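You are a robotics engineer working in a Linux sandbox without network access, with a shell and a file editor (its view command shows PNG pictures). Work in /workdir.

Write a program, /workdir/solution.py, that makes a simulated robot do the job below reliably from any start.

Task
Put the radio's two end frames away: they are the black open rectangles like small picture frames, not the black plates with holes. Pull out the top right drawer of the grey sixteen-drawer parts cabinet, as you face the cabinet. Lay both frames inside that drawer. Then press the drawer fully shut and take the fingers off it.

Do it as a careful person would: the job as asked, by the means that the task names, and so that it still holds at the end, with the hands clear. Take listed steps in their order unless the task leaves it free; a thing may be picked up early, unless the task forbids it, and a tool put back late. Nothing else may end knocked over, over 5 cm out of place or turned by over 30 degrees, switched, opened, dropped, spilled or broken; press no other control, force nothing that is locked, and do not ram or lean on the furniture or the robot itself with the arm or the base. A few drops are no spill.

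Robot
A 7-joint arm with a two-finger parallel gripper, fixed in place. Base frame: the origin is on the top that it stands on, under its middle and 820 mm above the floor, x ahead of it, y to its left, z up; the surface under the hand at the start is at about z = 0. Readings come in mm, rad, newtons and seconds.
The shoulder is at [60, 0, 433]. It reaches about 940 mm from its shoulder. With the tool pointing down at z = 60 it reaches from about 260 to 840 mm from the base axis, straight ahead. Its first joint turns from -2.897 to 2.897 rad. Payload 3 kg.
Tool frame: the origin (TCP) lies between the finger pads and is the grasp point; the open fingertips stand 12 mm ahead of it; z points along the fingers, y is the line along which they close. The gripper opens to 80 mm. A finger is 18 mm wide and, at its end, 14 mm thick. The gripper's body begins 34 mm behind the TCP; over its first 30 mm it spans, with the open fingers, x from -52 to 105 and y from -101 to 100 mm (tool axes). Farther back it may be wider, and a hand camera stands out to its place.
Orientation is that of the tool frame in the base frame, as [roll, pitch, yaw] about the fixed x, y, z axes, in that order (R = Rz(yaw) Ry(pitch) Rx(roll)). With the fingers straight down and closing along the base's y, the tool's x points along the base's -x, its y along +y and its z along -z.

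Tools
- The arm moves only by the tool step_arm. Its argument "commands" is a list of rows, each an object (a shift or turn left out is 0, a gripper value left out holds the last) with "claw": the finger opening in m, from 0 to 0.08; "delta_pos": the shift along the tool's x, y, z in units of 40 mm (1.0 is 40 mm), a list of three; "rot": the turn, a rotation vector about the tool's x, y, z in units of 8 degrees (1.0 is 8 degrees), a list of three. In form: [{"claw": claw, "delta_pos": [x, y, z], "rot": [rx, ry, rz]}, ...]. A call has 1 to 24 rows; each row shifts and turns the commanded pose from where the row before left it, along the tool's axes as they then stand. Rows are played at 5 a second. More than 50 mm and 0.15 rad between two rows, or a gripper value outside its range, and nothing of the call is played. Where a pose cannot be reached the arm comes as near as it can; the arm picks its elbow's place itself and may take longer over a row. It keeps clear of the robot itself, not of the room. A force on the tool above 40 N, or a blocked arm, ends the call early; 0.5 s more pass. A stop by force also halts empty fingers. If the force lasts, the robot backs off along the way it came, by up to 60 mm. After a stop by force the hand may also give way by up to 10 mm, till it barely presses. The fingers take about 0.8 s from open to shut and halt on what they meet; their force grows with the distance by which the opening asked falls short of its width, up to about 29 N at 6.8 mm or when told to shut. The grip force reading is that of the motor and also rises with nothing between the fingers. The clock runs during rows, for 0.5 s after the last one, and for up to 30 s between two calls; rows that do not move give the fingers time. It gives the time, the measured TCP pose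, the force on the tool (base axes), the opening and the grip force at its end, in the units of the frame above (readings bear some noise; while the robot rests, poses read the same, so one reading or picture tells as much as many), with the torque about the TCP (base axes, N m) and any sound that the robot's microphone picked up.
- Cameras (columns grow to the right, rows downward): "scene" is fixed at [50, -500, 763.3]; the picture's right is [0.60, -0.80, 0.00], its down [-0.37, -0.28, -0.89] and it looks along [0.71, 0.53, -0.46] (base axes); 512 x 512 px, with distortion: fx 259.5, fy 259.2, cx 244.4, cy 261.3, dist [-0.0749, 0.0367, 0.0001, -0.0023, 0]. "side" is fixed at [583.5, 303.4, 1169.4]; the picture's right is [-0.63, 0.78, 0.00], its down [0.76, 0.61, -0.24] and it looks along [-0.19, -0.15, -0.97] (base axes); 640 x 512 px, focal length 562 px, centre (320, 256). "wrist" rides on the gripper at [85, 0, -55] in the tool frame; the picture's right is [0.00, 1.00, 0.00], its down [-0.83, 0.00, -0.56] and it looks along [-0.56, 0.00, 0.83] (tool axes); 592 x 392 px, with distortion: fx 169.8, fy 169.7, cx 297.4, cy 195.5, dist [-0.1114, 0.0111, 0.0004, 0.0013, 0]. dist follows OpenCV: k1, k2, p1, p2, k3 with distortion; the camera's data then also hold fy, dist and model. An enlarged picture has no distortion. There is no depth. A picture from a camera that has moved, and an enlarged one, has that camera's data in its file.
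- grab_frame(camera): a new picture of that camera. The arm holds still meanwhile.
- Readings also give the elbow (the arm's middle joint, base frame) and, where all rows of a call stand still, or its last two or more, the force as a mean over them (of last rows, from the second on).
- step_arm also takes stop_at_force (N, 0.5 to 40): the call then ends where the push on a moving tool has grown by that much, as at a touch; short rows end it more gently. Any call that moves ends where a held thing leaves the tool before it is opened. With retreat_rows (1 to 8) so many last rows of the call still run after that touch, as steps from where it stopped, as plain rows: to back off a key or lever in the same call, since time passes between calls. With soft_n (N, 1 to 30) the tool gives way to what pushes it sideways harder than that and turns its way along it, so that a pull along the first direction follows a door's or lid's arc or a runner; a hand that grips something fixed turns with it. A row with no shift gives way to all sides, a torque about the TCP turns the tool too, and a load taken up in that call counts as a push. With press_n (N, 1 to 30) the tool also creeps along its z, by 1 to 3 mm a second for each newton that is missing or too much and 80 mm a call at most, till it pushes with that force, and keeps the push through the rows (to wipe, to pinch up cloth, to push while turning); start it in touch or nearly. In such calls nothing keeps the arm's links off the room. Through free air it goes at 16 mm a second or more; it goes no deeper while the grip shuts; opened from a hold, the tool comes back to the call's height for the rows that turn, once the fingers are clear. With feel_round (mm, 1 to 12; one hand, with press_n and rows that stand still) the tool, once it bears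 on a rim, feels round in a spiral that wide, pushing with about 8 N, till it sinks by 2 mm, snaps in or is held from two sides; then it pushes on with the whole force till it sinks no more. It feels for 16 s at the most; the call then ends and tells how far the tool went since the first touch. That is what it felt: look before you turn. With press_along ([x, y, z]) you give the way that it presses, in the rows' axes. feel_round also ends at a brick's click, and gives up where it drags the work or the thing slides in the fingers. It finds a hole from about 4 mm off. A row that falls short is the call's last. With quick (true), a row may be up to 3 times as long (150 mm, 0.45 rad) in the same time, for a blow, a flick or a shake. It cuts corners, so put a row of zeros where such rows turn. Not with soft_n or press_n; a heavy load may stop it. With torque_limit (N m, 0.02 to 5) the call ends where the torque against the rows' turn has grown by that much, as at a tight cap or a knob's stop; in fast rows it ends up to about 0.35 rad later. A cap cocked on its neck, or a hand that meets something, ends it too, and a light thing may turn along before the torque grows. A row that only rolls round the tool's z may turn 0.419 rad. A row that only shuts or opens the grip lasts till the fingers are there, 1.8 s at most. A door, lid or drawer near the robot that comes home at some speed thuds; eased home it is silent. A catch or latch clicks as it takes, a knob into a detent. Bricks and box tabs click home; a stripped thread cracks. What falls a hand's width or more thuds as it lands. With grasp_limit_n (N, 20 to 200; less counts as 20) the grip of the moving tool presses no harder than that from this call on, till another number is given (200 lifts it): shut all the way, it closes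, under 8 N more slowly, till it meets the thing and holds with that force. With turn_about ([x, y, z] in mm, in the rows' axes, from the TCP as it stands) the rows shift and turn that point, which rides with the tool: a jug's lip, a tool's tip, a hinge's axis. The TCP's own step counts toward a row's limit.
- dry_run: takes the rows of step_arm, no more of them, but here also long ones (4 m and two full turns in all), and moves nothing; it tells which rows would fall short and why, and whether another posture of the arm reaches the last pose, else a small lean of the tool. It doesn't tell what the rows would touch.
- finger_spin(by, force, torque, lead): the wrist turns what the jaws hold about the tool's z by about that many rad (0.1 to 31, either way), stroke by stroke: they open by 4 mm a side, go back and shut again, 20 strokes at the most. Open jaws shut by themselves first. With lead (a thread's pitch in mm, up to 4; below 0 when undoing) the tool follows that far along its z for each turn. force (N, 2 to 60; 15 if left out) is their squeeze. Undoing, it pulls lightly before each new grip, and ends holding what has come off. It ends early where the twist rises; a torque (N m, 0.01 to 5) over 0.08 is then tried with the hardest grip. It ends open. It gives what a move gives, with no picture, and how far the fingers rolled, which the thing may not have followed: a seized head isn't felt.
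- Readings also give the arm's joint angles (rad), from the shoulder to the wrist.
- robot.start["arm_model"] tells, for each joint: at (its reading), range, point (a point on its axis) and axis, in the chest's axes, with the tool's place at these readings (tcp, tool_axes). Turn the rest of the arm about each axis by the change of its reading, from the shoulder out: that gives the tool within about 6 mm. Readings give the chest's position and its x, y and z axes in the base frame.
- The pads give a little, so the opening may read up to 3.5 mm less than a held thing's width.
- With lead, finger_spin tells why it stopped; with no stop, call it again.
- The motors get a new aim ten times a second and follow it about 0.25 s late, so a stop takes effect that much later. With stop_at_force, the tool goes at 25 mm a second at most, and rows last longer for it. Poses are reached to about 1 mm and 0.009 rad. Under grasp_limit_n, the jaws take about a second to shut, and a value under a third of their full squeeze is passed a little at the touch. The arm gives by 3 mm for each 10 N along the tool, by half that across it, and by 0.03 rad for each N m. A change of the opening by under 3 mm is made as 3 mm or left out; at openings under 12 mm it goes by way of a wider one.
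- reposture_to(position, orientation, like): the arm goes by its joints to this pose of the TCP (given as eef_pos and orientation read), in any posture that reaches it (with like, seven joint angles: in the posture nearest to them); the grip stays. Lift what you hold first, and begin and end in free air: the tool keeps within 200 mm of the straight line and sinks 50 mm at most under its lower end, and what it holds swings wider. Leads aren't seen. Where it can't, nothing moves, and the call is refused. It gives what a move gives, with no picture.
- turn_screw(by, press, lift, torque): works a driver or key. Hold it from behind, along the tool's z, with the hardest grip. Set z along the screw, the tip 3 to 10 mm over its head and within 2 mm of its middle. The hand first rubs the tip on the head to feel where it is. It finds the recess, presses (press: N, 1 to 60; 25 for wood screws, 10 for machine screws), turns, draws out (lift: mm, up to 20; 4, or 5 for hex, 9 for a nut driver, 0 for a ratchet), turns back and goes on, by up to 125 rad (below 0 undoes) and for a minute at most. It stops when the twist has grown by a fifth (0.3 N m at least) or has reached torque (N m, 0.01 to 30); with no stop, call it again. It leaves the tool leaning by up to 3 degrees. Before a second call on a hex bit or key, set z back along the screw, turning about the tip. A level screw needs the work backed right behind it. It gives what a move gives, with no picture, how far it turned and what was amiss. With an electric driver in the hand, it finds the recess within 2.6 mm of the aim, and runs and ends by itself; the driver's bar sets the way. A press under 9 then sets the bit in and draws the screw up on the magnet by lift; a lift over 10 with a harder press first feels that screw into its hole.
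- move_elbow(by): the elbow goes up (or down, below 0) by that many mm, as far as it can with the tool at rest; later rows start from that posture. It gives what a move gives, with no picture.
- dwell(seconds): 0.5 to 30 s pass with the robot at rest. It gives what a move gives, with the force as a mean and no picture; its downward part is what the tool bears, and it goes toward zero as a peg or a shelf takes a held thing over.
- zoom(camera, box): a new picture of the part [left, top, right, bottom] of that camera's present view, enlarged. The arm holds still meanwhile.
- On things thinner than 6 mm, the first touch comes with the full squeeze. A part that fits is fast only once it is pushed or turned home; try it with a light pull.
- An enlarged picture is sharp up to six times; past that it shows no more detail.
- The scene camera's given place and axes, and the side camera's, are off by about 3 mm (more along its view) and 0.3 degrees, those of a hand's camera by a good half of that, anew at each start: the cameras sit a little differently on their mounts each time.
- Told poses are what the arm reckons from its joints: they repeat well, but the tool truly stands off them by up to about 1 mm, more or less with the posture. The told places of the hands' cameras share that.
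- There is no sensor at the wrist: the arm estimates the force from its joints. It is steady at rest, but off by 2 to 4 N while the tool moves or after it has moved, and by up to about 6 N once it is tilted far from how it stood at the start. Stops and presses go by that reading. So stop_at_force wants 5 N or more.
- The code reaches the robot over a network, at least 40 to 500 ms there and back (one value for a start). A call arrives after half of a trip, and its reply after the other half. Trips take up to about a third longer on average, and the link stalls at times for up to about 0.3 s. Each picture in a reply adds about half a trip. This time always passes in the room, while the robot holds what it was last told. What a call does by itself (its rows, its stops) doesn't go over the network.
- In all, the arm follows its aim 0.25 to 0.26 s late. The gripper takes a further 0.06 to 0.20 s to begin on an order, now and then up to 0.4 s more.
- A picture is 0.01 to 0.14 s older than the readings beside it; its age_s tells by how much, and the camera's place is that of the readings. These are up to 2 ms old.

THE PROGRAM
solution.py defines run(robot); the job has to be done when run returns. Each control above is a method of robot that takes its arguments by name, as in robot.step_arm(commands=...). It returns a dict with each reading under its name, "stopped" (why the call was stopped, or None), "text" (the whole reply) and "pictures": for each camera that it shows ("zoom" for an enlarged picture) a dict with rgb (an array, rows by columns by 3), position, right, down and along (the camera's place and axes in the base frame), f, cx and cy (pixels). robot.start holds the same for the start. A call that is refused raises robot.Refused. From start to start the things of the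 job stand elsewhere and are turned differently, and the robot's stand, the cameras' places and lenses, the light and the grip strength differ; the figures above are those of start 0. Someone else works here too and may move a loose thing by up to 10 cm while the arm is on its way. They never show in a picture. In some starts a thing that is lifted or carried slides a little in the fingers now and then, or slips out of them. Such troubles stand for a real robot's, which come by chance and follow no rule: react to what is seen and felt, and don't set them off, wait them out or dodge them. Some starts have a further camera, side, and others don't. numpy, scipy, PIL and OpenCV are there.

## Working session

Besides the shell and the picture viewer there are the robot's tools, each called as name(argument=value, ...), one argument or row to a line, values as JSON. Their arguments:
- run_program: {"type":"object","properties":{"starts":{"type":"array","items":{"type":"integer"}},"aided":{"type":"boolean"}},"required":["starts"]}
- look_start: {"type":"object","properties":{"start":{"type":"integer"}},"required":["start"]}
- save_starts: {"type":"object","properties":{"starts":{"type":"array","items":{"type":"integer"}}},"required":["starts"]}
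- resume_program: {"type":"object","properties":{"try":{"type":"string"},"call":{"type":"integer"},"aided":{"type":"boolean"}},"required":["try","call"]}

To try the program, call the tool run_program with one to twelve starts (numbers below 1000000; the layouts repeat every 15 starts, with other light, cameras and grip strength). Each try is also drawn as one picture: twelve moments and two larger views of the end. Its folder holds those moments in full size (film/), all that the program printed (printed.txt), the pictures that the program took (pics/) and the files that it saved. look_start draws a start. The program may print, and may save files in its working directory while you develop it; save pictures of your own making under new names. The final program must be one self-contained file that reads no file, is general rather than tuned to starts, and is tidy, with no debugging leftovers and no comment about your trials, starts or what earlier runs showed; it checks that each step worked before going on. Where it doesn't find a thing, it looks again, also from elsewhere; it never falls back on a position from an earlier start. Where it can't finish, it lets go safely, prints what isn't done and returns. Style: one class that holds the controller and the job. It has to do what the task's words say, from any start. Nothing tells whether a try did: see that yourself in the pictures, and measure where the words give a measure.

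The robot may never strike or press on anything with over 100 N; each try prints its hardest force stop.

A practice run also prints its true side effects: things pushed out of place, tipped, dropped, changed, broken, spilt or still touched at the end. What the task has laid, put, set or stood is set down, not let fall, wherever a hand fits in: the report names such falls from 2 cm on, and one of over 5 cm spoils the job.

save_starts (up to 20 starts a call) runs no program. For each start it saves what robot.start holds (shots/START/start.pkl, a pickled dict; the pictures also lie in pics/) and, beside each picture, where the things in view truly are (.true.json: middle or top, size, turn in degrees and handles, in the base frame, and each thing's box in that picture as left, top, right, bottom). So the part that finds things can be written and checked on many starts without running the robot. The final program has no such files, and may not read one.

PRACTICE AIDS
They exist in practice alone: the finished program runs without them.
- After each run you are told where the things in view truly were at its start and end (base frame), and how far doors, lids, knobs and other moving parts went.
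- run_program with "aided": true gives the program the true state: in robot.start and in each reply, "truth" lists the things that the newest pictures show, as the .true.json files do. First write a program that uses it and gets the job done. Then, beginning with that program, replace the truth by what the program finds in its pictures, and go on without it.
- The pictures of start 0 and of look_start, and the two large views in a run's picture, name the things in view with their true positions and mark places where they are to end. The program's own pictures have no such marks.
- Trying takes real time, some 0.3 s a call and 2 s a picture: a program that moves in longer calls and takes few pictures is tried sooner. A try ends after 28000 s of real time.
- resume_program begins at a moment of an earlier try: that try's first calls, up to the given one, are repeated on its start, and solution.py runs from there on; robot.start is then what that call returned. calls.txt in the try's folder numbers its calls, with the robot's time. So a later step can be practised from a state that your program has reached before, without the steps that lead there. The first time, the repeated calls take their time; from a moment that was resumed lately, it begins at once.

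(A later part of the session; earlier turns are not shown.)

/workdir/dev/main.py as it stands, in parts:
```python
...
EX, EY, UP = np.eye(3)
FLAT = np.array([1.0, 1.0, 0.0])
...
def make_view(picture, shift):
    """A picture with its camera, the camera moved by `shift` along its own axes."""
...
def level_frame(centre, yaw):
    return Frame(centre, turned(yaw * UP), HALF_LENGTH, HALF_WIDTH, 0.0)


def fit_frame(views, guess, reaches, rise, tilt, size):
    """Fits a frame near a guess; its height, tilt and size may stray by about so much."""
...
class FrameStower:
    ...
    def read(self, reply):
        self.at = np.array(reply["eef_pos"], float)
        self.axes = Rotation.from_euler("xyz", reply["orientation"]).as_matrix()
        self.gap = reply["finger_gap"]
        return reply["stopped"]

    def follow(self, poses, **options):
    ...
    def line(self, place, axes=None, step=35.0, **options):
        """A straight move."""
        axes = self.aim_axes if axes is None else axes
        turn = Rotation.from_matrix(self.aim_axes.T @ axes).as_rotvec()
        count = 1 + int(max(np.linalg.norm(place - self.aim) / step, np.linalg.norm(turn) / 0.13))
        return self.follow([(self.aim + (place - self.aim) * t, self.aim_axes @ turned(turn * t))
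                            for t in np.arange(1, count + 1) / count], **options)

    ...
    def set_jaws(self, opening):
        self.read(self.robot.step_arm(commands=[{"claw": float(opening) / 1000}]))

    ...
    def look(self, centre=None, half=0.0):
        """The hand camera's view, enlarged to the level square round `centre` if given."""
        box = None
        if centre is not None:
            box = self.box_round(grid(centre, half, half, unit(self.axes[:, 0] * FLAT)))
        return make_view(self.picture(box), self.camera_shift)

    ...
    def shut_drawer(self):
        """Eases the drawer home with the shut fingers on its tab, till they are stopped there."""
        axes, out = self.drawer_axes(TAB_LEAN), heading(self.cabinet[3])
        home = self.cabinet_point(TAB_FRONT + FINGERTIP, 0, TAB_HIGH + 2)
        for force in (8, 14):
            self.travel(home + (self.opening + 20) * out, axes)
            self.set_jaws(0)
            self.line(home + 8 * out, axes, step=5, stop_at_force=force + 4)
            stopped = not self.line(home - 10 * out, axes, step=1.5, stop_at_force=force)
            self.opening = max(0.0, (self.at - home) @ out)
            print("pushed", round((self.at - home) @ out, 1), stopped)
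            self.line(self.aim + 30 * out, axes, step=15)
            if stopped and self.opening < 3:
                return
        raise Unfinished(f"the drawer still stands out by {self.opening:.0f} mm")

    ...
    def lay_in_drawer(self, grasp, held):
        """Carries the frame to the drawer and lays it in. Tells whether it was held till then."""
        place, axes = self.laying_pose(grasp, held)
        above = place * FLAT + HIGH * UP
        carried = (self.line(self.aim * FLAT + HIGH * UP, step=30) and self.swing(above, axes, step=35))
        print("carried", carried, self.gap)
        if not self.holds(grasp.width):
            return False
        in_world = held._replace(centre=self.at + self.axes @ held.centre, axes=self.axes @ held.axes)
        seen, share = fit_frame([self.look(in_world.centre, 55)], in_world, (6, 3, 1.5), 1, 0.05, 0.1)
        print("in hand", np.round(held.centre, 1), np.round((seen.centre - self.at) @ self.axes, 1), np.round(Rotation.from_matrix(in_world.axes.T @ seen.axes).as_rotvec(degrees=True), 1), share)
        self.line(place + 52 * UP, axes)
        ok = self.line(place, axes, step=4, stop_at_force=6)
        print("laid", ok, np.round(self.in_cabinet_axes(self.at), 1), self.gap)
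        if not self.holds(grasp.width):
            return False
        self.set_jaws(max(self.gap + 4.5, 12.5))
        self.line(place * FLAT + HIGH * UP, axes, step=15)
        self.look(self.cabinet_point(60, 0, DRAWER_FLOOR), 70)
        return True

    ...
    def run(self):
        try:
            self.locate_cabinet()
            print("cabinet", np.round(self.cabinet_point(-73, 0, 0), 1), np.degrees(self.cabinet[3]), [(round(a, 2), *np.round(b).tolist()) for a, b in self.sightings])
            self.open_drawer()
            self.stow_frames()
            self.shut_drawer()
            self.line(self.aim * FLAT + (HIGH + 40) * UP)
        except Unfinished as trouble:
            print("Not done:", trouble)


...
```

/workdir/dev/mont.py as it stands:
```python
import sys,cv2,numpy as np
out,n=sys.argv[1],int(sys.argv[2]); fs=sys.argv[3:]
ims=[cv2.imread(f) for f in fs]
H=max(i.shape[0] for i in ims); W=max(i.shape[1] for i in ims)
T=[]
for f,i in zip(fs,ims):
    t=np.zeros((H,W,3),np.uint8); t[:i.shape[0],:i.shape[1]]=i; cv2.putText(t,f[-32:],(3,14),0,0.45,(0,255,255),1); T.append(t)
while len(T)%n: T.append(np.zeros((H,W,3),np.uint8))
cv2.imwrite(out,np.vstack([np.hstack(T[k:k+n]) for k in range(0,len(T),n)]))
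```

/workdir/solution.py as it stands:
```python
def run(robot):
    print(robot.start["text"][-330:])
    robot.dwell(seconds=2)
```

```bash
cd /workdir; sed -n 38,46p runs/008_start2/calls.txt | tr '\n' ';'; cat > dev/exp6.py <<'EOF'

def run(robot):
    S=FrameStower.__new__(FrameStower); S.robot=robot; S.read(robot.start); S.aim,S.aim_axes=S.at,S.axes
    S.camera_shift=np.zeros(3); S.lens=make_view(robot.grab_frame(camera='wrist')['pictures']['wrist'],S.camera_shift)
    np.set_printoptions(precision=1,suppress=True,linewidth=200)
    r=robot.grab_frame(camera='wrist'); r['pictures']['wrist']['rgb']
    f=min([t for t in r['truth'] if t['name']=='end frame'],key=lambda t:np.linalg.norm(np.array(t['centre'])-S.at))
    fr=level_frame(np.array(f['centre'])+2.5*UP,np.radians(f['yaw']))
    fr,sh=fit_frame([S.look(fr.centre,55)],fr,(8,5,3,1.5),3,.05,1)
    held=fr._replace(centre=(fr.centre-S.at)@S.axes,axes=S.axes.T@fr.axes)
    out=[]
    for k in range(30):
        d=[EY*80,-EY*80][k%2]
        rows=[{'delta_pos':(d@S.axes/40/4).tolist()}]*4
        if k==0: rows=[{'delta_pos':[0,0,-.8]}]*2
        r=robot.step_arm(commands=rows); S.read(r)
        if r['stopped']: print('LOST',k,r['text'][:12],r['text'][-120:]); break
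        if k%3==0:
            w=held._replace(centre=S.at+S.axes@held.centre,axes=S.axes@held.axes)
            g,sh=fit_frame([S.look(w.centre,55)],w,(4,2,1.5),3,.1,.01)
            print(k,S.gap,(g.centre-S.at)@S.axes,Rotation.from_matrix(w.axes.T@g.axes).as_rotvec(degrees=True),round(sh,2))
    robot.dwell(seconds=1)
EOF
(sed '/^def run(robot)/,$d' dev/main.py; cat dev/exp6.py) > solution.py
```

```text
38 81.9 s step_arm;39 84.6 s step_arm;40 87.1 s step_arm;41 88.0 s step_arm;42 89.1 s step_arm;43 91.2 s step_arm;44 94.2 s step_arm;45 99.7 s step_arm;46 101.6 s step_arm;
```

resume_program(
  try="008_start2",
  call=43,
  aided=true,
)

```text
start 2: the program ran to its end; ended at 144 s after 44 calls; force stops 0; side effects: end frame is still touched; picture: runs/013_start2/film.png
truly, at the start (base frame, mm): top right parts cabinet drawer middle [212.0, 728.0, 248.0], slid to 0.0 (shut 0.0, open 125.0); end frame middle [406.0, 185.0, 4.0], turned -42.0 degrees; top right parts cabinet drawer inside top [213.0, 729.0, 231.0], turned -45.0 degrees; end frame middle [471.0, 281.0, 3.0], turned 148.0 degrees
truly, at the end (base frame, mm): top right parts cabinet drawer middle [126.0, 641.0, 248.0], slid to 122.3 (shut 0.0, open 125.0); end frame middle [405.0, 104.0, 96.0], turned -42.0 degrees; top right parts cabinet drawer inside top [127.0, 643.0, 231.0], turned -45.0 degrees; end frame middle [471.0, 281.0, 3.0], turned 148.0 degrees; dark hex key middle [412.0, 88.0, 2.0], turned -77.0 degrees; silver hex key middle [396.0, 103.0, 2.0], turned 116.0 degrees; thin hex nut middle [447.0, 133.0, 3.0], turned -15.0 degrees; cover screw middle [367.0, 125.0, 4.0], turned 75.0 degrees; silicone work mat middle [337.0, 113.0, 2.0],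 turned -42.0 degrees; aerial end panel middle [510.0, 95.0, 2.0], turned -56.0 degrees; battery pack middle [363.0, -1.0, 9.0], turned -44.0 degrees; back cover middle [372.0, -4.0, 4.0], turned -44.0 degrees; black battery wire middle [296.0, 36.0, 23.0]; clear screw box lid middle [325.0, 252.0, 56.0], turned to 95.0 degrees (shut 0.0, open 175.0); white battery wire middle [294.0, 34.0, 22.0]; battery plug middle [285.0, 36.0, 29.0], turned -45.0 degrees
truly, parts that move: top right parts cabinet drawer slides from 0 (shut) to 125 (open) mm: 0 at the start, 0 to 122.6 on the way, 122.3 at the end; clear screw box lid turns from 0 (shut) to 175 (open) degrees: 95 at the start, 95 to 95 on the way, 95 at the end; second right parts cabinet drawer slides from 0 (shut) to 125 (open) mm: 0 at the start, 0 to 0 on the way, 0 at the end; charger's contact lid turns from 0 (shut) to 110 (open) degrees: -0 at the start, -0 to -0 on the way, -0 at the end; top third parts cabinet drawer slides from 0 (shut) to 125 (open) mm: 0 at the start, 0 to 0 on the way, 0 at the end; top second parts cabinet drawer slides from 0 (shut) to 125 (open) mm: 0 at the start, 0 to 0 on the way, 0 at the end; second third parts cabinet drawer slides from 0 (shut) to 125 (open) mm: 0 at the start, 0 to 0 on the way, 0 at the end; second second parts cabinet drawer slides from 0 (shut) to 125 (open) mm: 0 at the start, 0 to 0 on the way, 0 at the end
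0 10.4 [ 0.7 19.2 10.2] [-0.2 -0.1  0.1] 1.0
3 10.4 [ 0.4 19.3  7.7] [-1.7  4.1  1.1] 0.79
6 10.4 [-0.2 18.7 10.8] [-0.1  0.2  0.1] 1.0
9 10.4 [ 0.1 19.  10.5] [ 0.6 -0.2 -0.2] 0.82
12 10.4 [-0.  19.  10.2] [-0.2 -0.   0.2] 1.0
15 10.4 [-0.1 18.7 10.5] [ 1.2  0.8 -0.3] 0.8
18 10.4 [ 0.5 19.1 12.7] [0.3 0.2 0. ] 1.0
21 10.4 [ 0.5 19.1 13.7] [ 1.2 -1.6 -0.5] 0.88
24 10.4 [ 0.3 19.1 12.7] [0.3 0.2 0. ] 1.0
27 10.4 [ 0.4 19.  13.6] [ 1.  -0.9 -0.5] 0.86
```

resume_program(
  try="008_start1",
  call=94,
  aided=true,
)

```text
start 1: the program ran to its end; ended at 244 s after 44 calls; force stops 0; side effects: none; picture: runs/014_start1/film.png
truly, at the start (base frame, mm): top right parts cabinet drawer middle [247.0, 693.0, 248.0], slid to 0.0 (shut 0.0, open 125.0); end frame middle [441.0, 150.0, 4.0], turned -42.0 degrees; top right parts cabinet drawer inside top [249.0, 694.0, 231.0], turned -45.0 degrees; end frame middle [467.0, 369.0, 3.0], turned 133.0 degrees
truly, at the end (base frame, mm): top right parts cabinet drawer middle [161.0, 606.0, 248.0], slid to 122.6 (shut 0.0, open 125.0); end frame middle [441.0, 149.0, 4.0], turned -42.0 degrees; top right parts cabinet drawer inside top [162.0, 607.0, 231.0], turned -45.0 degrees; end frame middle [157.0, 579.0, 233.0], turned 47.0 degrees; dark hex key middle [448.0, 53.0, 2.0], turned -77.0 degrees; thin hex nut middle [482.0, 98.0, 3.0], turned -15.0 degrees; silver hex key middle [431.0, 68.0, 2.0], turned 116.0 degrees; cover screw middle [419.0, 116.0, 4.0], turned -5.0 degrees; cover screw middle [402.0, 90.0, 4.0], turned 75.0 degrees; cover screw middle [414.0, 119.0, 4.0], turned -45.0 degrees; cover screw middle [404.0, 118.0, 4.0], turned 35.0 degrees; silicone work mat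 middle [372.0, 78.0, 2.0], turned -42.0 degrees; aerial end panel middle [545.0, 59.0, 2.0], turned -56.0 degrees; battery pack middle [398.0, -37.0, 9.0], turned -44.0 degrees; back cover middle [407.0, -40.0, 4.0], turned -44.0 degrees; black battery wire middle [331.0, 0.0, 23.0]
truly, parts that move: top right parts cabinet drawer slides from 0 (shut) to 125 (open) mm: 0 at the start, 0 to 122.6 on the way, 122.6 at the end; clear screw box lid turns from 0 (shut) to 175 (open) degrees: 95 at the start, 95 to 95 on the way, 95 at the end
0 0.0 [-4.  16.1 44.7] [ 1.   4.3 -5.1] 0.12
3 0.0 [-1.1 17.3 35.8] [-5.5  0.2 -4.1] 0.17
6 0.0 [-0.6 20.4 43.1] [3.6 7.1 0. ] 0.13
9 0.0 [-1.1 17.3 37.4] [-1.9 -4.1 -4.9] 0.13
12 0.0 [-2.6 20.6 42.5] [2.3 7.3 0.1] 0.18
15 0.0 [-2.5 20.7 38.3] [-3.5  3.3 -3.7] 0.18
18 0.0 [-1.2 18.1 36.6] [-1.2 -0.5  4.3] 0.1
21 0.0 [-2.8 17.7 38.8] [-2.  -0.4 -8.7] 0.11
24 0.0 [-1.5 15.9 37.9] [ 0.8 -2.4 -2. ] 0.09
27 0.0 [-3.6 13.9 39.9] [-2.7 -2.8 -0.5] 0.23
```

```bash
cd /workdir/dev; python - <<'EOF'
import re
s=open('main.py').read()
for tag in ('"hover"','"gap"','"frame"','"cabinet"','"carried"','"pushed"','"depth"'):
    s=re.sub(r'\n +print\('+tag+r'.*','',s)
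s=re.sub(r'print\("grasp".*','print("grasp", np.round(grasp.bar).tolist(), round(grasp.cost), round(grasp.width, 1), end=" ")',s)
s=re.sub(r'print\("in hand".*','print("hand", np.round(held.centre[2], 1), np.round((seen.centre - self.at) @ self.axes - held.centre, 1), end=" ")',s)
s=re.sub(r'print\("laid".*','print("laid", ok, self.gap)',s)
s=s.replace('''        return reply["stopped"]
''','''        if "left the tool" in reply["text"]:
            print("LOST", reply["text"][6:11], np.round(self.at).tolist())
        return reply["stopped"]
''')
open('main.py','w').write(s)
EOF
cp main.py ../solution.py
```

```text
(no output)
```

run_program(
  starts=[1,16,31,6,7,8],
)

```text
start 1: the program ran to its end; ended at 184 s after 87 calls; force stops 0; side effects: none; picture: runs/015_start1/film.png
truly, at the start (base frame, mm): top right parts cabinet drawer middle [247.0, 693.0, 248.0], slid to 0.0 (shut 0.0, open 125.0); end frame middle [441.0, 150.0, 4.0], turned -42.0 degrees; top right parts cabinet drawer inside top [249.0, 694.0, 231.0], turned -45.0 degrees; end frame middle [467.0, 369.0, 3.0], turned 133.0 degrees
truly, at the end (base frame, mm): top right parts cabinet drawer middle [247.0, 693.0, 248.0], slid to -0.0 (shut 0.0, open 125.0); end frame middle [223.0, 687.0, 238.0], turned -135.0 degrees; top right parts cabinet drawer inside top [249.0, 694.0, 231.0], turned -45.0 degrees; end frame middle [229.0, 674.0, 233.0], turned -135.0 degrees; red toroid core middle [146.0, 716.0, 235.0], turned -32.0 degrees; red toroid core middle [159.0, 744.0, 235.0], turned -35.0 degrees; top third parts cabinet drawer middle [179.0, 761.0, 248.0], slid to 0.0 (shut 0.0, open 125.0); red toroid core middle [180.0, 763.0, 235.0], turned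 -36.0 degrees; second right parts cabinet drawer middle [247.0, 693.0, 175.0], slid to 0.0 (shut 0.0, open 125.0); quartz crystal middle [227.0, 679.0, 160.0], turned -31.0 degrees; spare control knob middle [141.0, 724.0, 165.0], turned -53.0 degrees; spare control knob middle [158.0, 743.0, 165.0], turned -48.0 degrees; second third parts cabinet drawer middle [179.0, 761.0, 175.0], slid to 0.0 (shut 0.0, open 125.0); top second parts cabinet drawer middle [110.0, 830.0, 248.0], slid to 0.0 (shut 0.0, open 125.0); hexagon coax adapter middle [212.0, 651.0, 91.0], turned -57.0 degrees; third right parts cabinet drawer middle [247.0, 693.0, 102.0], slid to 0.0 (shut 0.0, open 125.0)
truly, parts that move: top right parts cabinet drawer slides from 0 (shut) to 125 (open) mm: 0 at the start, 0 to 122.9 on the way, -0 at the end; clear screw box lid turns from 0 (shut) to 175 (open) degrees: 95 at the start, 95 to 95 on the way, 95 at the end; second right parts cabinet drawer slides from 0 (shut) to 125 (open) mm: 0 at the start, 0 to 0 on the way, 0 at the end; top third parts cabinet drawer slides from 0 (shut) to 125 (open) mm: 0 at the start, 0 to 0 on the way, 0 at the end; charger's contact lid turns from 0 (shut) to 110 (open) degrees: -0 at the start, -0 to -0 on the way, -0 at the end; third right parts cabinet drawer slides from 0 (shut) to 125 (open) mm: 0 at the start, 0 to 0 on the way, 0 at the end; second third parts cabinet drawer slides from 0 (shut) to 125 (open) mm: 0 at the start, 0 to 0 on the way, 0 at the end; top second parts cabinet drawer slides from 0 (shut) to 125 (open) mm: 0 at the start, 0 to 0 on the way, 0 at the end
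grasp [493.0, 339.0, 3.0] 14 7.1 hand 9.1 [-0.9  0.1 -0. ] laid True 6.1
grasp [453.0, 162.0, 5.0] 1 11.4 hand 8.3 [-0.1 -0.3 -0.2] laid True 10.4

start 16: the program ran to its end; ended at 165 s after 87 calls; force stops 0; side effects: none; picture: runs/015_start16/film.png
truly, at the start (base frame, mm): top right parts cabinet drawer middle [247.0, 693.0, 248.0], slid to 0.0 (shut 0.0, open 125.0); end frame middle [441.0, 150.0, 4.0], turned -42.0 degrees; top right parts cabinet drawer inside top [249.0, 694.0, 231.0], turned -45.0 degrees; end frame middle [467.0, 369.0, 3.0], turned 133.0 degrees
truly, at the end (base frame, mm): top right parts cabinet drawer middle [247.0, 693.0, 248.0], slid to -0.0 (shut 0.0, open 125.0); end frame middle [223.0, 690.0, 238.0], turned -135.0 degrees; end frame middle [229.0, 675.0, 233.0], turned -135.0 degrees; red toroid core middle [146.0, 716.0, 235.0], turned -32.0 degrees; red toroid core middle [159.0, 744.0, 235.0], turned -35.0 degrees; top third parts cabinet drawer middle [179.0, 761.0, 248.0], slid to 0.0 (shut 0.0, open 125.0); red toroid core middle [180.0, 763.0, 235.0], turned -36.0 degrees; second right parts cabinet drawer middle [247.0, 693.0, 175.0], slid to 0.0 (shut 0.0, open 125.0); quartz crystal middle [227.0, 679.0, 160.0], turned -31.0 degrees; spare control knob middle [141.0, 724.0, 165.0], turned -53.0 degrees; spare control knob middle [158.0, 743.0, 165.0], turned -48.0 degrees; second third parts cabinet drawer middle [179.0, 761.0, 175.0], slid to 0.0 (shut 0.0, open 125.0); top second parts cabinet drawer middle [110.0, 830.0, 248.0], slid to 0.0 (shut 0.0, open 125.0); hexagon coax adapter middle [212.0, 651.0, 91.0], turned -57.0 degrees; third right parts cabinet drawer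 middle [247.0, 693.0, 102.0], slid to 0.0 (shut 0.0, open 125.0); second second parts cabinet drawer middle [110.0, 830.0, 175.0], slid to 0.0 (shut 0.0, open 125.0)
truly, parts that move: top right parts cabinet drawer slides from 0 (shut) to 125 (open) mm: 0 at the start, 0 to 123 on the way, -0 at the end; clear screw box lid turns from 0 (shut) to 175 (open) degrees: 95 at the start, 95 to 95 on the way, 95 at the end; second right parts cabinet drawer slides from 0 (shut) to 125 (open) mm: 0 at the start, 0 to 0 on the way, 0 at the end; top third parts cabinet drawer slides from 0 (shut) to 125 (open) mm: 0 at the start, 0 to 0 on the way, 0 at the end; charger's contact lid turns from 0 (shut) to 110 (open) degrees: -0 at the start, -0 to -0 on the way, -0 at the end; third right parts cabinet drawer slides from 0 (shut) to 125 (open) mm: 0 at the start, 0 to 0 on the way, 0 at the end; second third parts cabinet drawer slides from 0 (shut) to 125 (open) mm: 0 at the start, 0 to 0 on the way, 0 at the end; third third parts cabinet drawer slides from 0 (shut) to 125 (open) mm: 0 at the start, 0 to 0 on the way, 0 at the end
grasp [493.0, 341.0, 4.0] 14 7.1 hand 8.3 [-0.6  0.  -0. ] laid True 6.1
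grasp [454.0, 164.0, 5.0] 1 11.3 hand 9.3 [ 0.3  1.2 -0.6] laid True 10.2

start 31: the program ran to its end; ended at 185 s after 87 calls; force stops 0; side effects: none; picture: runs/015_start31/film.png
truly, at the start (base frame, mm): top right parts cabinet drawer middle [248.0, 693.0, 248.0], slid to 0.0 (shut 0.0, open 125.0); end frame middle [441.0, 150.0, 4.0], turned -42.0 degrees; end frame middle [467.0, 368.0, 3.0], turned 133.0 degrees
truly, at the end (base frame, mm): top right parts cabinet drawer middle [248.0, 693.0, 248.0], slid to -0.0 (shut 0.0, open 125.0); end frame middle [223.0, 690.0, 238.0], turned -135.0 degrees; top right parts cabinet drawer inside top [249.0, 694.0, 231.0], turned -45.0 degrees; end frame middle [232.0, 695.0, 233.0], turned -135.0 degrees; red toroid core middle [147.0, 716.0, 235.0], turned -32.0 degrees; red toroid core middle [159.0, 744.0, 235.0], turned -35.0 degrees; top third parts cabinet drawer middle [179.0, 761.0, 248.0], slid to 0.0 (shut 0.0, open 125.0); red toroid core middle [181.0, 763.0, 235.0], turned -36.0 degrees; quartz crystal middle [218.0, 644.0, 160.0], turned -49.0 degrees; second right parts cabinet drawer middle [248.0, 693.0, 175.0], slid to 0.0 (shut 0.0, open 125.0); spare control knob middle [141.0, 724.0, 165.0], turned -53.0 degrees; spare control knob middle [158.0, 743.0, 165.0], turned -49.0 degrees; second third parts cabinet drawer middle [179.0, 761.0, 175.0], slid to 0.0 (shut 0.0, open 125.0); top second parts cabinet drawer middle [111.0, 830.0, 248.0], slid to 0.0 (shut 0.0, open 125.0); hexagon coax adapter middle [212.0, 651.0, 91.0], turned -57.0 degrees; third right parts cabinet drawer middle [248.0, 693.0, 102.0], slid to 0.0 (shut 0.0, open 125.0)
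truly, parts that move: top right parts cabinet drawer slides from 0 (shut) to 125 (open) mm: 0 at the start, 0 to 122 on the way, -0 at the end; clear screw box lid turns from 0 (shut) to 175 (open) degrees: 95 at the start, 95 to 95 on the way, 95 at the end; second right parts cabinet drawer slides from 0 (shut) to 125 (open) mm: 0 at the start, 0 to 0 on the way, 0 at the end; top third parts cabinet drawer slides from 0 (shut) to 125 (open) mm: 0 at the start, 0 to 0 on the way, 0 at the end; charger's contact lid turns from 0 (shut) to 110 (open) degrees: -0 at the start, -0 to -0 on the way, -0 at the end; third right parts cabinet drawer slides from 0 (shut) to 125 (open) mm: 0 at the start, 0 to 0 on the way, 0 at the end; second third parts cabinet drawer slides from 0 (shut) to 125 (open) mm: 0 at the start, 0 to 0 on the way, 0 at the end; top second parts cabinet drawer slides from 0 (shut) to 125 (open) mm: 0 at the start, 0 to 0 on the way, 0 at the end
grasp [456.0, 356.0, 6.0] 3 7.4 hand 7.5 [-0.9 -0.5  0.4] laid True 6.6
grasp [455.0, 163.0, 5.0] 1 11.4 hand 8.2 [-2.  1.  0.] laid True 10.6

start 6: the program ran to its end; ended at 157 s after 86 calls; force stops 0; side effects: none; picture: runs/015_start6/film.png
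truly, at the start (base frame, mm): top right parts cabinet drawer middle [247.0, 693.0, 248.0], slid to 0.0 (shut 0.0, open 125.0); end frame middle [441.0, 150.0, 4.0], turned -42.0 degrees; end frame middle [537.0, 288.0, 5.0], turned -154.0 degrees; second right parts cabinet drawer middle [247.0, 693.0, 175.0], slid to 0.0 (shut 0.0, open 125.0)
truly, at the end (base frame, mm): top right parts cabinet drawer middle [247.0, 693.0, 248.0], slid to -0.0 (shut 0.0, open 125.0); end frame middle [230.0, 694.0, 233.0], turned -135.0 degrees; top right parts cabinet drawer inside top [249.0, 694.0, 231.0], turned -45.0 degrees; end frame middle [243.0, 667.0, 237.0], turned -136.0 degrees; red toroid core middle [146.0, 716.0, 235.0], turned -32.0 degrees; red toroid core middle [159.0, 744.0, 235.0], turned -35.0 degrees; top third parts cabinet drawer middle [179.0, 761.0, 248.0], slid to 0.0 (shut 0.0, open 125.0); red toroid core middle [180.0, 763.0, 235.0], turned -36.0 degrees; second right parts cabinet drawer middle [247.0, 693.0, 175.0], slid to 0.0 (shut 0.0, open 125.0); quartz crystal middle [227.0, 679.0, 160.0], turned -31.0 degrees; spare control knob middle [141.0, 724.0, 165.0], turned -53.0 degrees; spare control knob middle [158.0, 743.0, 165.0], turned -48.0 degrees; second third parts cabinet drawer middle [179.0, 761.0, 175.0], slid to 0.0 (shut 0.0, open 125.0); top second parts cabinet drawer middle [110.0, 830.0, 248.0], slid to 0.0 (shut 0.0, open 125.0); hexagon coax adapter middle [212.0, 651.0, 91.0], turned -57.0 degrees; third right parts cabinet drawer middle [247.0, 693.0, 102.0], slid to 0.0 (shut 0.0, open 125.0)
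truly, parts that move: top right parts cabinet drawer slides from 0 (shut) to 125 (open) mm: 0 at the start, 0 to 122.5 on the way, -0 at the end; second right parts cabinet drawer slides from 0 (shut) to 125 (open) mm: 0 at the start, 0 to 0 on the way, 0 at the end; clear screw box lid turns from 0 (shut) to 175 (open) degrees: 95 at the start, 95 to 95 on the way, 95 at the end; top third parts cabinet drawer slides from 0 (shut) to 125 (open) mm: 0 at the start, 0 to 0 on the way, 0 at the end; charger's contact lid turns from 0 (shut) to 110 (open) degrees: -0 at the start, -0 to -0 on the way, -0 at the end; third right parts cabinet drawer slides from 0 (shut) to 125 (open) mm: 0 at the start, 0 to 0 on the way, 0 at the end; second third parts cabinet drawer slides from 0 (shut) to 125 (open) mm: 0 at the start, 0 to 0 on the way, 0 at the end; top second parts cabinet drawer slides from 0 (shut) to 125 (open) mm: 0 at the start, 0 to 0 on the way, 0 at the end
grasp [454.0, 163.0, 6.0] 1 11.4 hand 7.7 [ 0.3 -0.7  0.2] laid True 10.4
grasp [531.0, 303.0, 6.0] -1 11.5 hand 6.5 [-1.2 -0.9  0.2] laid True 10.7

start 7: the program crashed; ended at 0 s after 1 calls; force stops 0; side effects: none; picture: runs/015_start7/film.png
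truly, at the start (base frame, mm): top right parts cabinet drawer middle [212.0, 728.0, 248.0], slid to 0.0 (shut 0.0, open 125.0); end frame middle [406.0, 185.0, 4.0], turned -42.0 degrees; top right parts cabinet drawer inside top [213.0, 729.0, 231.0], turned -45.0 degrees; end frame middle [474.0, 330.0, 5.0], turned -143.0 degrees
truly, at the end (base frame, mm): top right parts cabinet drawer middle [212.0, 728.0, 248.0], slid to 0.0 (shut 0.0, open 125.0); end frame middle [406.0, 185.0, 4.0], turned -42.0 degrees; top right parts cabinet drawer inside top [213.0, 729.0, 231.0], turned -45.0 degrees; end frame middle [474.0, 330.0, 5.0], turned -143.0 degrees
truly, parts that move: top right parts cabinet drawer slides from 0 (shut) to 125 (open) mm: 0 at the start, 0 to 0 on the way, 0 at the end
Traceback (most recent call last):
  File "solution.py", line 860, in run
    FrameStower(robot).run()
    ~~~~~~~~~~~~~~~~~~~~~~^^
  File "solution.py", line 850, in run
    self.locate_cabinet()
    ~~~~~~~~~~~~~~~~~~~^^
  File "solution.py", line 665, in locate_cabinet
    views += [self.survey_from(azimuth) for azimuth in azimuths]
              ~~~~~~~~~~~~~~~~^^^^^^^^^
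  File "solution.py", line 616, in survey_from
    move(place, tool_axes(-out, np.radians(15)))
    ~~~~^^^^^^^^^^^^^^^^^^^^^^^^^^^^^^^^^^^^^^^^
  File "solution.py", line 558, in reposture
    stopped = self.read(self.robot.reposture_to(
                        ~~~~~~~~~~~~~~~~~~~~~~~^
Refused: it found no way there; nothing moved

start 8: the program ran to its end; ended at 155 s after 87 calls; force stops 0; side effects: none; picture: runs/015_start8/film.png
truly, at the start (base frame, mm): top right parts cabinet drawer middle [247.0, 693.0, 248.0], slid to 0.0 (shut 0.0, open 125.0); end frame middle [441.0, 150.0, 4.0], turned -42.0 degrees; end frame middle [559.0, 258.0, 5.0], turned -142.0 degrees
truly, at the end (base frame, mm): top right parts cabinet drawer middle [247.0, 693.0, 248.0], slid to -0.0 (shut 0.0, open 125.0); end frame middle [231.0, 695.0, 233.0], turned -135.0 degrees; end frame middle [248.0, 668.0, 237.0], turned -135.0 degrees; red toroid core middle [146.0, 716.0, 235.0], turned -32.0 degrees; red toroid core middle [159.0, 744.0, 235.0], turned -35.0 degrees; top third parts cabinet drawer middle [179.0, 761.0, 248.0], slid to 0.0 (shut 0.0, open 125.0); red toroid core middle [180.0, 763.0, 235.0], turned -36.0 degrees; second right parts cabinet drawer middle [247.0, 693.0, 175.0], slid to 0.0 (shut 0.0, open 125.0); spare control knob middle [141.0, 724.0, 165.0], turned -53.0 degrees; spare control knob middle [158.0, 743.0, 165.0], turned -48.0 degrees; second third parts cabinet drawer middle [179.0, 761.0, 175.0], slid to 0.0 (shut 0.0, open 125.0); top second parts cabinet drawer middle [110.0, 830.0, 248.0], slid to 0.0 (shut 0.0, open 125.0); hexagon coax adapter middle [212.0, 651.0, 91.0], turned -57.0 degrees; third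 right parts cabinet drawer middle [247.0, 693.0, 102.0], slid to 0.0 (shut 0.0, open 125.0); second second parts cabinet drawer middle [110.0, 830.0, 175.0], slid to 0.0 (shut 0.0, open 125.0); white power resistor middle [133.0, 732.0, 89.0], turned -63.0 degrees
truly, parts that move: top right parts cabinet drawer slides from 0 (shut) to 125 (open) mm: 0 at the start, 0 to 122.5 on the way, -0 at the end; clear screw box lid turns from 0 (shut) to 175 (open) degrees: 95 at the start, 95 to 95 on the way, 95 at the end; second right parts cabinet drawer slides from 0 (shut) to 125 (open) mm: 0 at the start, 0 to 0 on the way, 0 at the end; top third parts cabinet drawer slides from 0 (shut) to 125 (open) mm: 0 at the start, 0 to 0 on the way, 0 at the end; charger's contact lid turns from 0 (shut) to 110 (open) degrees: -0 at the start, -0 to -0 on the way, -0 at the end; third right parts cabinet drawer slides from 0 (shut) to 125 (open) mm: 0 at the start, 0 to 0 on the way, 0 at the end; second third parts cabinet drawer slides from 0 (shut) to 125 (open) mm: 0 at the start, 0 to 0 on the way, 0 at the end; top second parts cabinet drawer slides from 0 (shut) to 125 (open) mm: 0 at the start, 0 to 0 on the way, 0 at the end
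grasp [454.0, 163.0, 6.0] 1 11.4 hand 7.9 [-1.8 -0.   0.2] laid True 10.5
grasp [550.0, 271.0, 6.0] 0 11.4 hand 6.3 [-1.4 -0.1  0.2] laid True 10.9
```

```bash
cd /workdir; cat > dev/exp7.py <<'EOF'

class T(FrameStower):
    drops=0
    def lay_in_drawer(self, grasp, held):
        if self.drops<2:
            self.drops+=1
            self.line(self.aim*FLAT+110*UP); self.set_jaws(25); self.robot.dwell(seconds=1); print('let go')
            return False
        return super().lay_in_drawer(grasp, held)
def run(robot):
    T(robot).run()
EOF
(sed '/^def run(robot)/,$d' dev/main.py; cat dev/exp7.py) > solution.py
```

```text
(no output)
```

run_program(
  starts=[8],
)

```text
start 8: the program ran to its end; ended at 204 s after 130 calls; force stops 0; side effects: none; picture: runs/016_start8/film.png
truly, at the start (base frame, mm): top right parts cabinet drawer middle [247.0, 693.0, 248.0], slid to 0.0 (shut 0.0, open 125.0); end frame middle [441.0, 150.0, 4.0], turned -42.0 degrees; end frame middle [559.0, 258.0, 5.0], turned -142.0 degrees
truly, at the end (base frame, mm): top right parts cabinet drawer middle [247.0, 693.0, 248.0], slid to -0.0 (shut 0.0, open 125.0); end frame middle [224.0, 686.0, 237.0], turned -134.0 degrees; top right parts cabinet drawer inside top [249.0, 694.0, 231.0], turned -45.0 degrees; end frame middle [247.0, 673.0, 233.0], turned -135.0 degrees; red toroid core middle [146.0, 716.0, 235.0], turned -32.0 degrees; red toroid core middle [159.0, 744.0, 235.0], turned -35.0 degrees; top third parts cabinet drawer middle [179.0, 761.0, 248.0], slid to 0.0 (shut 0.0, open 125.0); red toroid core middle [180.0, 763.0, 235.0], turned -36.0 degrees; second right parts cabinet drawer middle [247.0, 693.0, 175.0], slid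 to 0.0 (shut 0.0, open 125.0); quartz crystal middle [227.0, 679.0, 160.0], turned -31.0 degrees; spare control knob middle [141.0, 724.0, 165.0], turned -53.0 degrees; spare control knob middle [158.0, 743.0, 165.0], turned -48.0 degrees; second third parts cabinet drawer middle [179.0, 761.0, 175.0], slid to 0.0 (shut 0.0, open 125.0); top second parts cabinet drawer middle [110.0, 830.0, 248.0], slid to 0.0 (shut 0.0, open 125.0); hexagon coax adapter middle [212.0, 651.0, 91.0], turned -57.0 degrees; third right parts cabinet drawer middle [247.0, 693.0, 102.0], slid to 0.0 (shut 0.0, open 125.0)
truly, parts that move: top right parts cabinet drawer slides from 0 (shut) to 125 (open) mm: 0 at the start, 0 to 122.3 on the way, -0 at the end; clear screw box lid turns from 0 (shut) to 175 (open) degrees: 95 at the start, 95 to 95 on the way, 95 at the end; second right parts cabinet drawer slides from 0 (shut) to 125 (open) mm: 0 at the start, 0 to 0 on the way, 0 at the end; top third parts cabinet drawer slides from 0 (shut) to 125 (open) mm: 0 at the start, 0 to 0 on the way, 0 at the end; charger's contact lid turns from 0 (shut) to 110 (open) degrees: -0 at the start, -0 to -0 on the way, -0 at the end; third right parts cabinet drawer slides from 0 (shut) to 125 (open) mm: 0 at the start, 0 to 0 on the way, 0 at the end; second third parts cabinet drawer slides from 0 (shut) to 125 (open) mm: 0 at the start, 0 to 0 on the way, 0 at the end; top second parts cabinet drawer slides from 0 (shut) to 125 (open) mm: 0 at the start, 0 to 0 on the way, 0 at the end
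grasp [550.0, 271.0, 6.0] 0 11.4 let go
grasp [550.0, 271.0, 7.0] 0 11.4 let go
grasp [555.0, 273.0, 6.0] 0 11.4 hand 6.8 [-0.5 -0.8 -0.1] laid True 10.9
grasp [455.0, 163.0, 5.0] 1 11.4 hand 8.9 [-2.   0.4 -0.2] laid True 10.5
```

```bash
cd /workdir; cp dev/main.py solution.py; python dev/mont.py dev/m.png 3 runs/008_start1/pics/{095,145,161,169,184,190}_zoom.png
```

```text
(no output)
```

View /workdir/dev/m.png

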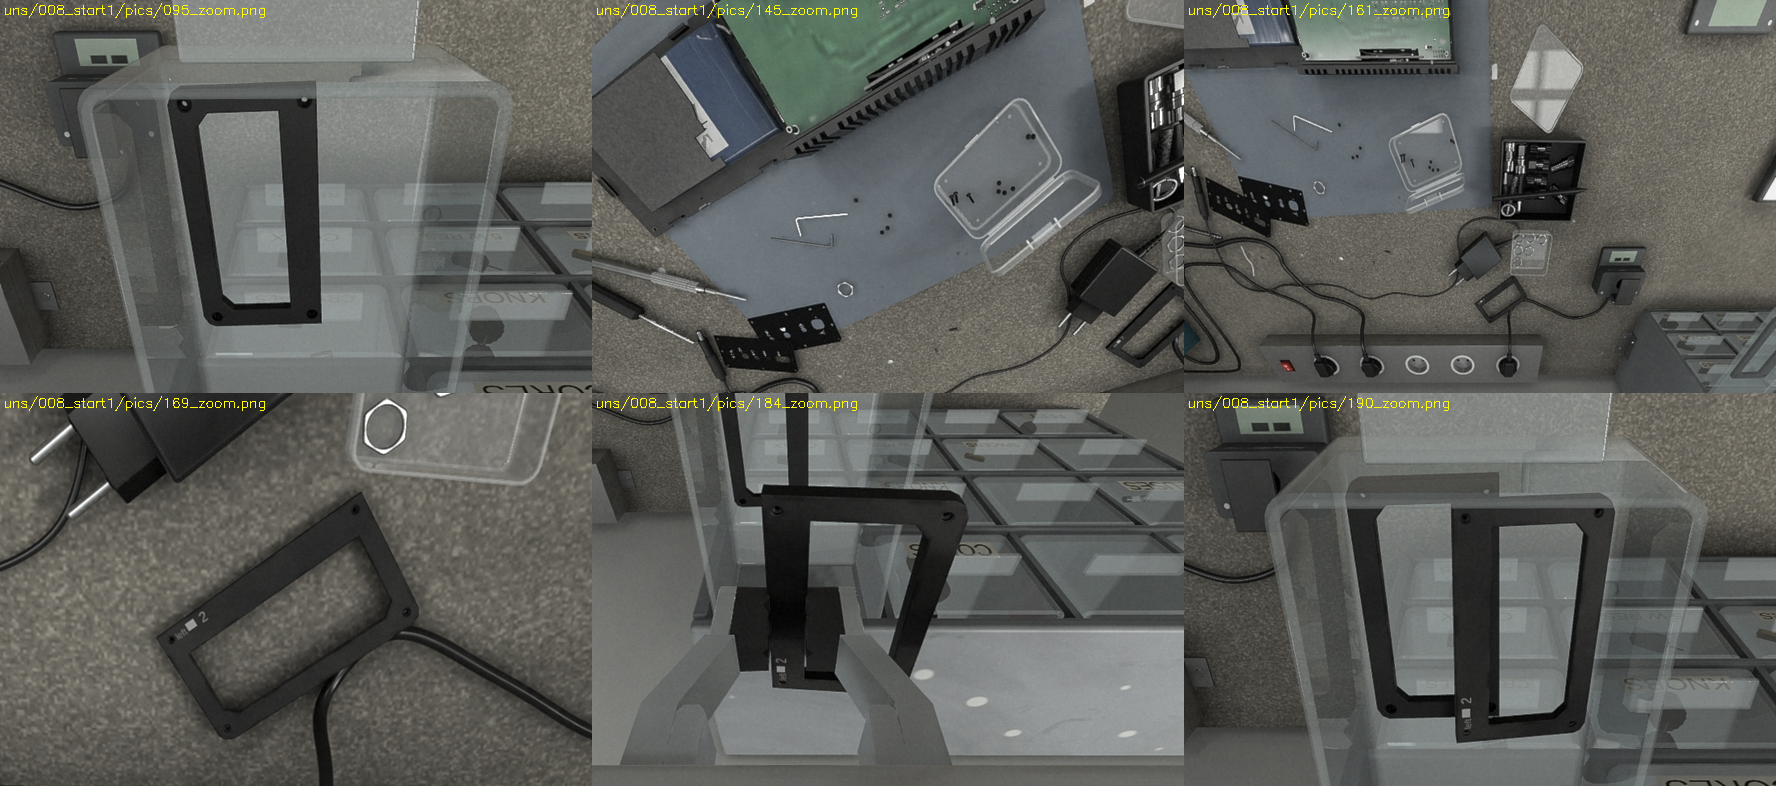

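```bash
cd /workdir; sed -i 's/110\*UP/345*UP/' dev/exp7.py; (sed '/^def run(robot)/,$d' dev/main.py; cat dev/exp7.py) > solution.py
```

```text
(no output)
```

run_program(
  starts=[8],
)

```text
start 8: the program ran to its end; ended at 214 s after 127 calls; force stops 1, the hardest at 40 N; side effects: end frame was dropped, not set down; picture: runs/017_start8/film.png
truly, at the start (base frame, mm): top right parts cabinet drawer middle [247.0, 693.0, 248.0], slid to 0.0 (shut 0.0, open 125.0); end frame middle [441.0, 150.0, 4.0], turned -42.0 degrees; end frame middle [559.0, 258.0, 5.0], turned -142.0 degrees
truly, at the end (base frame, mm): top right parts cabinet drawer middle [247.0, 693.0, 248.0], slid to -0.0 (shut 0.0, open 125.0); end frame middle [254.0, 678.0, 233.0], turned 45.0 degrees; top right parts cabinet drawer inside top [249.0, 694.0, 231.0], turned -45.0 degrees; end frame middle [247.0, 669.0, 238.0], turned -134.0 degrees; red toroid core middle [146.0, 716.0, 235.0], turned -32.0 degrees; red toroid core middle [159.0, 744.0, 235.0], turned -35.0 degrees; top third parts cabinet drawer middle [179.0, 761.0, 248.0], slid to 0.0 (shut 0.0, open 125.0); red toroid core middle [180.0, 763.0, 235.0], turned -36.0 degrees; quartz crystal middle [218.0, 644.0, 160.0], turned -49.0 degrees; second right parts cabinet drawer middle [247.0, 693.0, 175.0], slid to 0.0 (shut 0.0, open 125.0); quartz crystal middle [227.0, 679.0, 160.0], turned -31.0 degrees; spare control knob middle [141.0, 724.0, 165.0], turned -53.0 degrees; spare control knob middle [158.0, 743.0, 165.0], turned -48.0 degrees; second third parts cabinet drawer middle [179.0, 761.0, 175.0], slid to 0.0 (shut 0.0, open 125.0); top second parts cabinet drawer middle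 [110.0, 830.0, 248.0], slid to 0.0 (shut 0.0, open 125.0); hexagon coax adapter middle [212.0, 651.0, 91.0], turned -57.0 degrees
truly, parts that move: top right parts cabinet drawer slides from 0 (shut) to 125 (open) mm: 0 at the start, 0 to 123.3 on the way, -0 at the end; clear screw box lid turns from 0 (shut) to 175 (open) degrees: 95 at the start, 95 to 95 on the way, 95 at the end; second right parts cabinet drawer slides from 0 (shut) to 125 (open) mm: 0 at the start, 0 to 0 on the way, 0 at the end; top third parts cabinet drawer slides from 0 (shut) to 125 (open) mm: 0 at the start, 0 to 0 on the way, 0 at the end; charger's contact lid turns from 0 (shut) to 110 (open) degrees: -0 at the start, -0 to -0 on the way, -0 at the end; third right parts cabinet drawer slides from 0 (shut) to 125 (open) mm: 0 at the start, 0 to 0 on the way, 0 at the end; second third parts cabinet drawer slides from 0 (shut) to 125 (open) mm: 0 at the start, 0 to 0 on the way, 0 at the end; top second parts cabinet drawer slides from 0 (shut) to 125 (open) mm: 0 at the start, 0 to 0 on the way, 0 at the end
grasp [454.0, 163.0, 6.0] 1 11.3 let go
grasp [457.0, 172.0, 6.0] 1 11.3 let go
grasp [463.0, 170.0, 6.0] 0 11.6 hand 8.6 [-0.4 -0.2 -0.1] laid True 10.5
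grasp [550.0, 271.0, 7.0] 0 11.4 hand 6.2 [-1.5 -1.8  0.2] laid True 10.9
```

```bash
cd /workdir; cp dev/main.py solution.py; sed -n 58,128p runs/017_start8/calls.txt | awk '{printf "%s:%s:%s ", $1,$2,substr($4,1,2)} END{print ""}'; ls runs/017_start8/pics | grep png | tail -22 | tr '\n' ' '; P=$(ls runs/017_start8/pics/*zoom.png | tail -11 | head -6); python dev/mont.py dev/m.png 3 $P
```

```text
58:102.1:st 59:104.5:st 60:106.8:st 61:107.5:st 62:108.7:st 63:110.7:st 64:113.0:st 65:114.0:st 66:115.6:dw 67:118.8:st 68:118.8:zo 69:120.0:st 70:120.1:zo 71:121.3:st 72:121.4:zo 73:124.9:zo 74:126.6:st 75:129.8:st 76:130.9:st 77:131.0:zo 78:131.9:st 79:134.3:st 80:136.2:st 81:137.0:st 82:138.2:st 83:140.1:st 84:142.9:st 85:148.3:st 86:149.8:st 87:149.9:zo 88:151.0:st 89:154.4:st 90:155.4:st 91:157.1:st 92:157.2:zo 93:162.2:st 94:163.6:st 95:163.7:zo 96:164.7:st 97:164.8:zo 98:166.0:st 99:166.1:zo 100:169.3:zo 101:170.6:st 102:172.0:st 103:172.9:st 104:173.0:zo 105:173.9:st 106:176.3:st 107:178.4:st 108:179.2:st 109:180.3:st 110:182.1:st 111:184.9:st 112:190.3:st 113:191.1:st 114:191.2:zo 115:192.2:st 116:195.6:st 117:196.6:st 118:198.3:st 119:198.4:zo 120:200.0:st 121:201.2:st 122:202.2:st 123:207.6:st 124:208.9:st 125:211.3:st 126:212.5:st 127:213.9:st 
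040_zoom.png 041_zoom.png 047_zoom.png 061_zoom.png 063_zoom.png 065_zoom.png 066_zoom.png 072_zoom.png 085_zoom.png 088_zoom.png 090_zoom.png 091_zoom.png 096_zoom.png 108_zoom.png 114_zoom.png 118_zoom.png 120_zoom.png 122_zoom.png 123_zoom.png 128_zoom.png 139_zoom.png 145_zoom.png 
```

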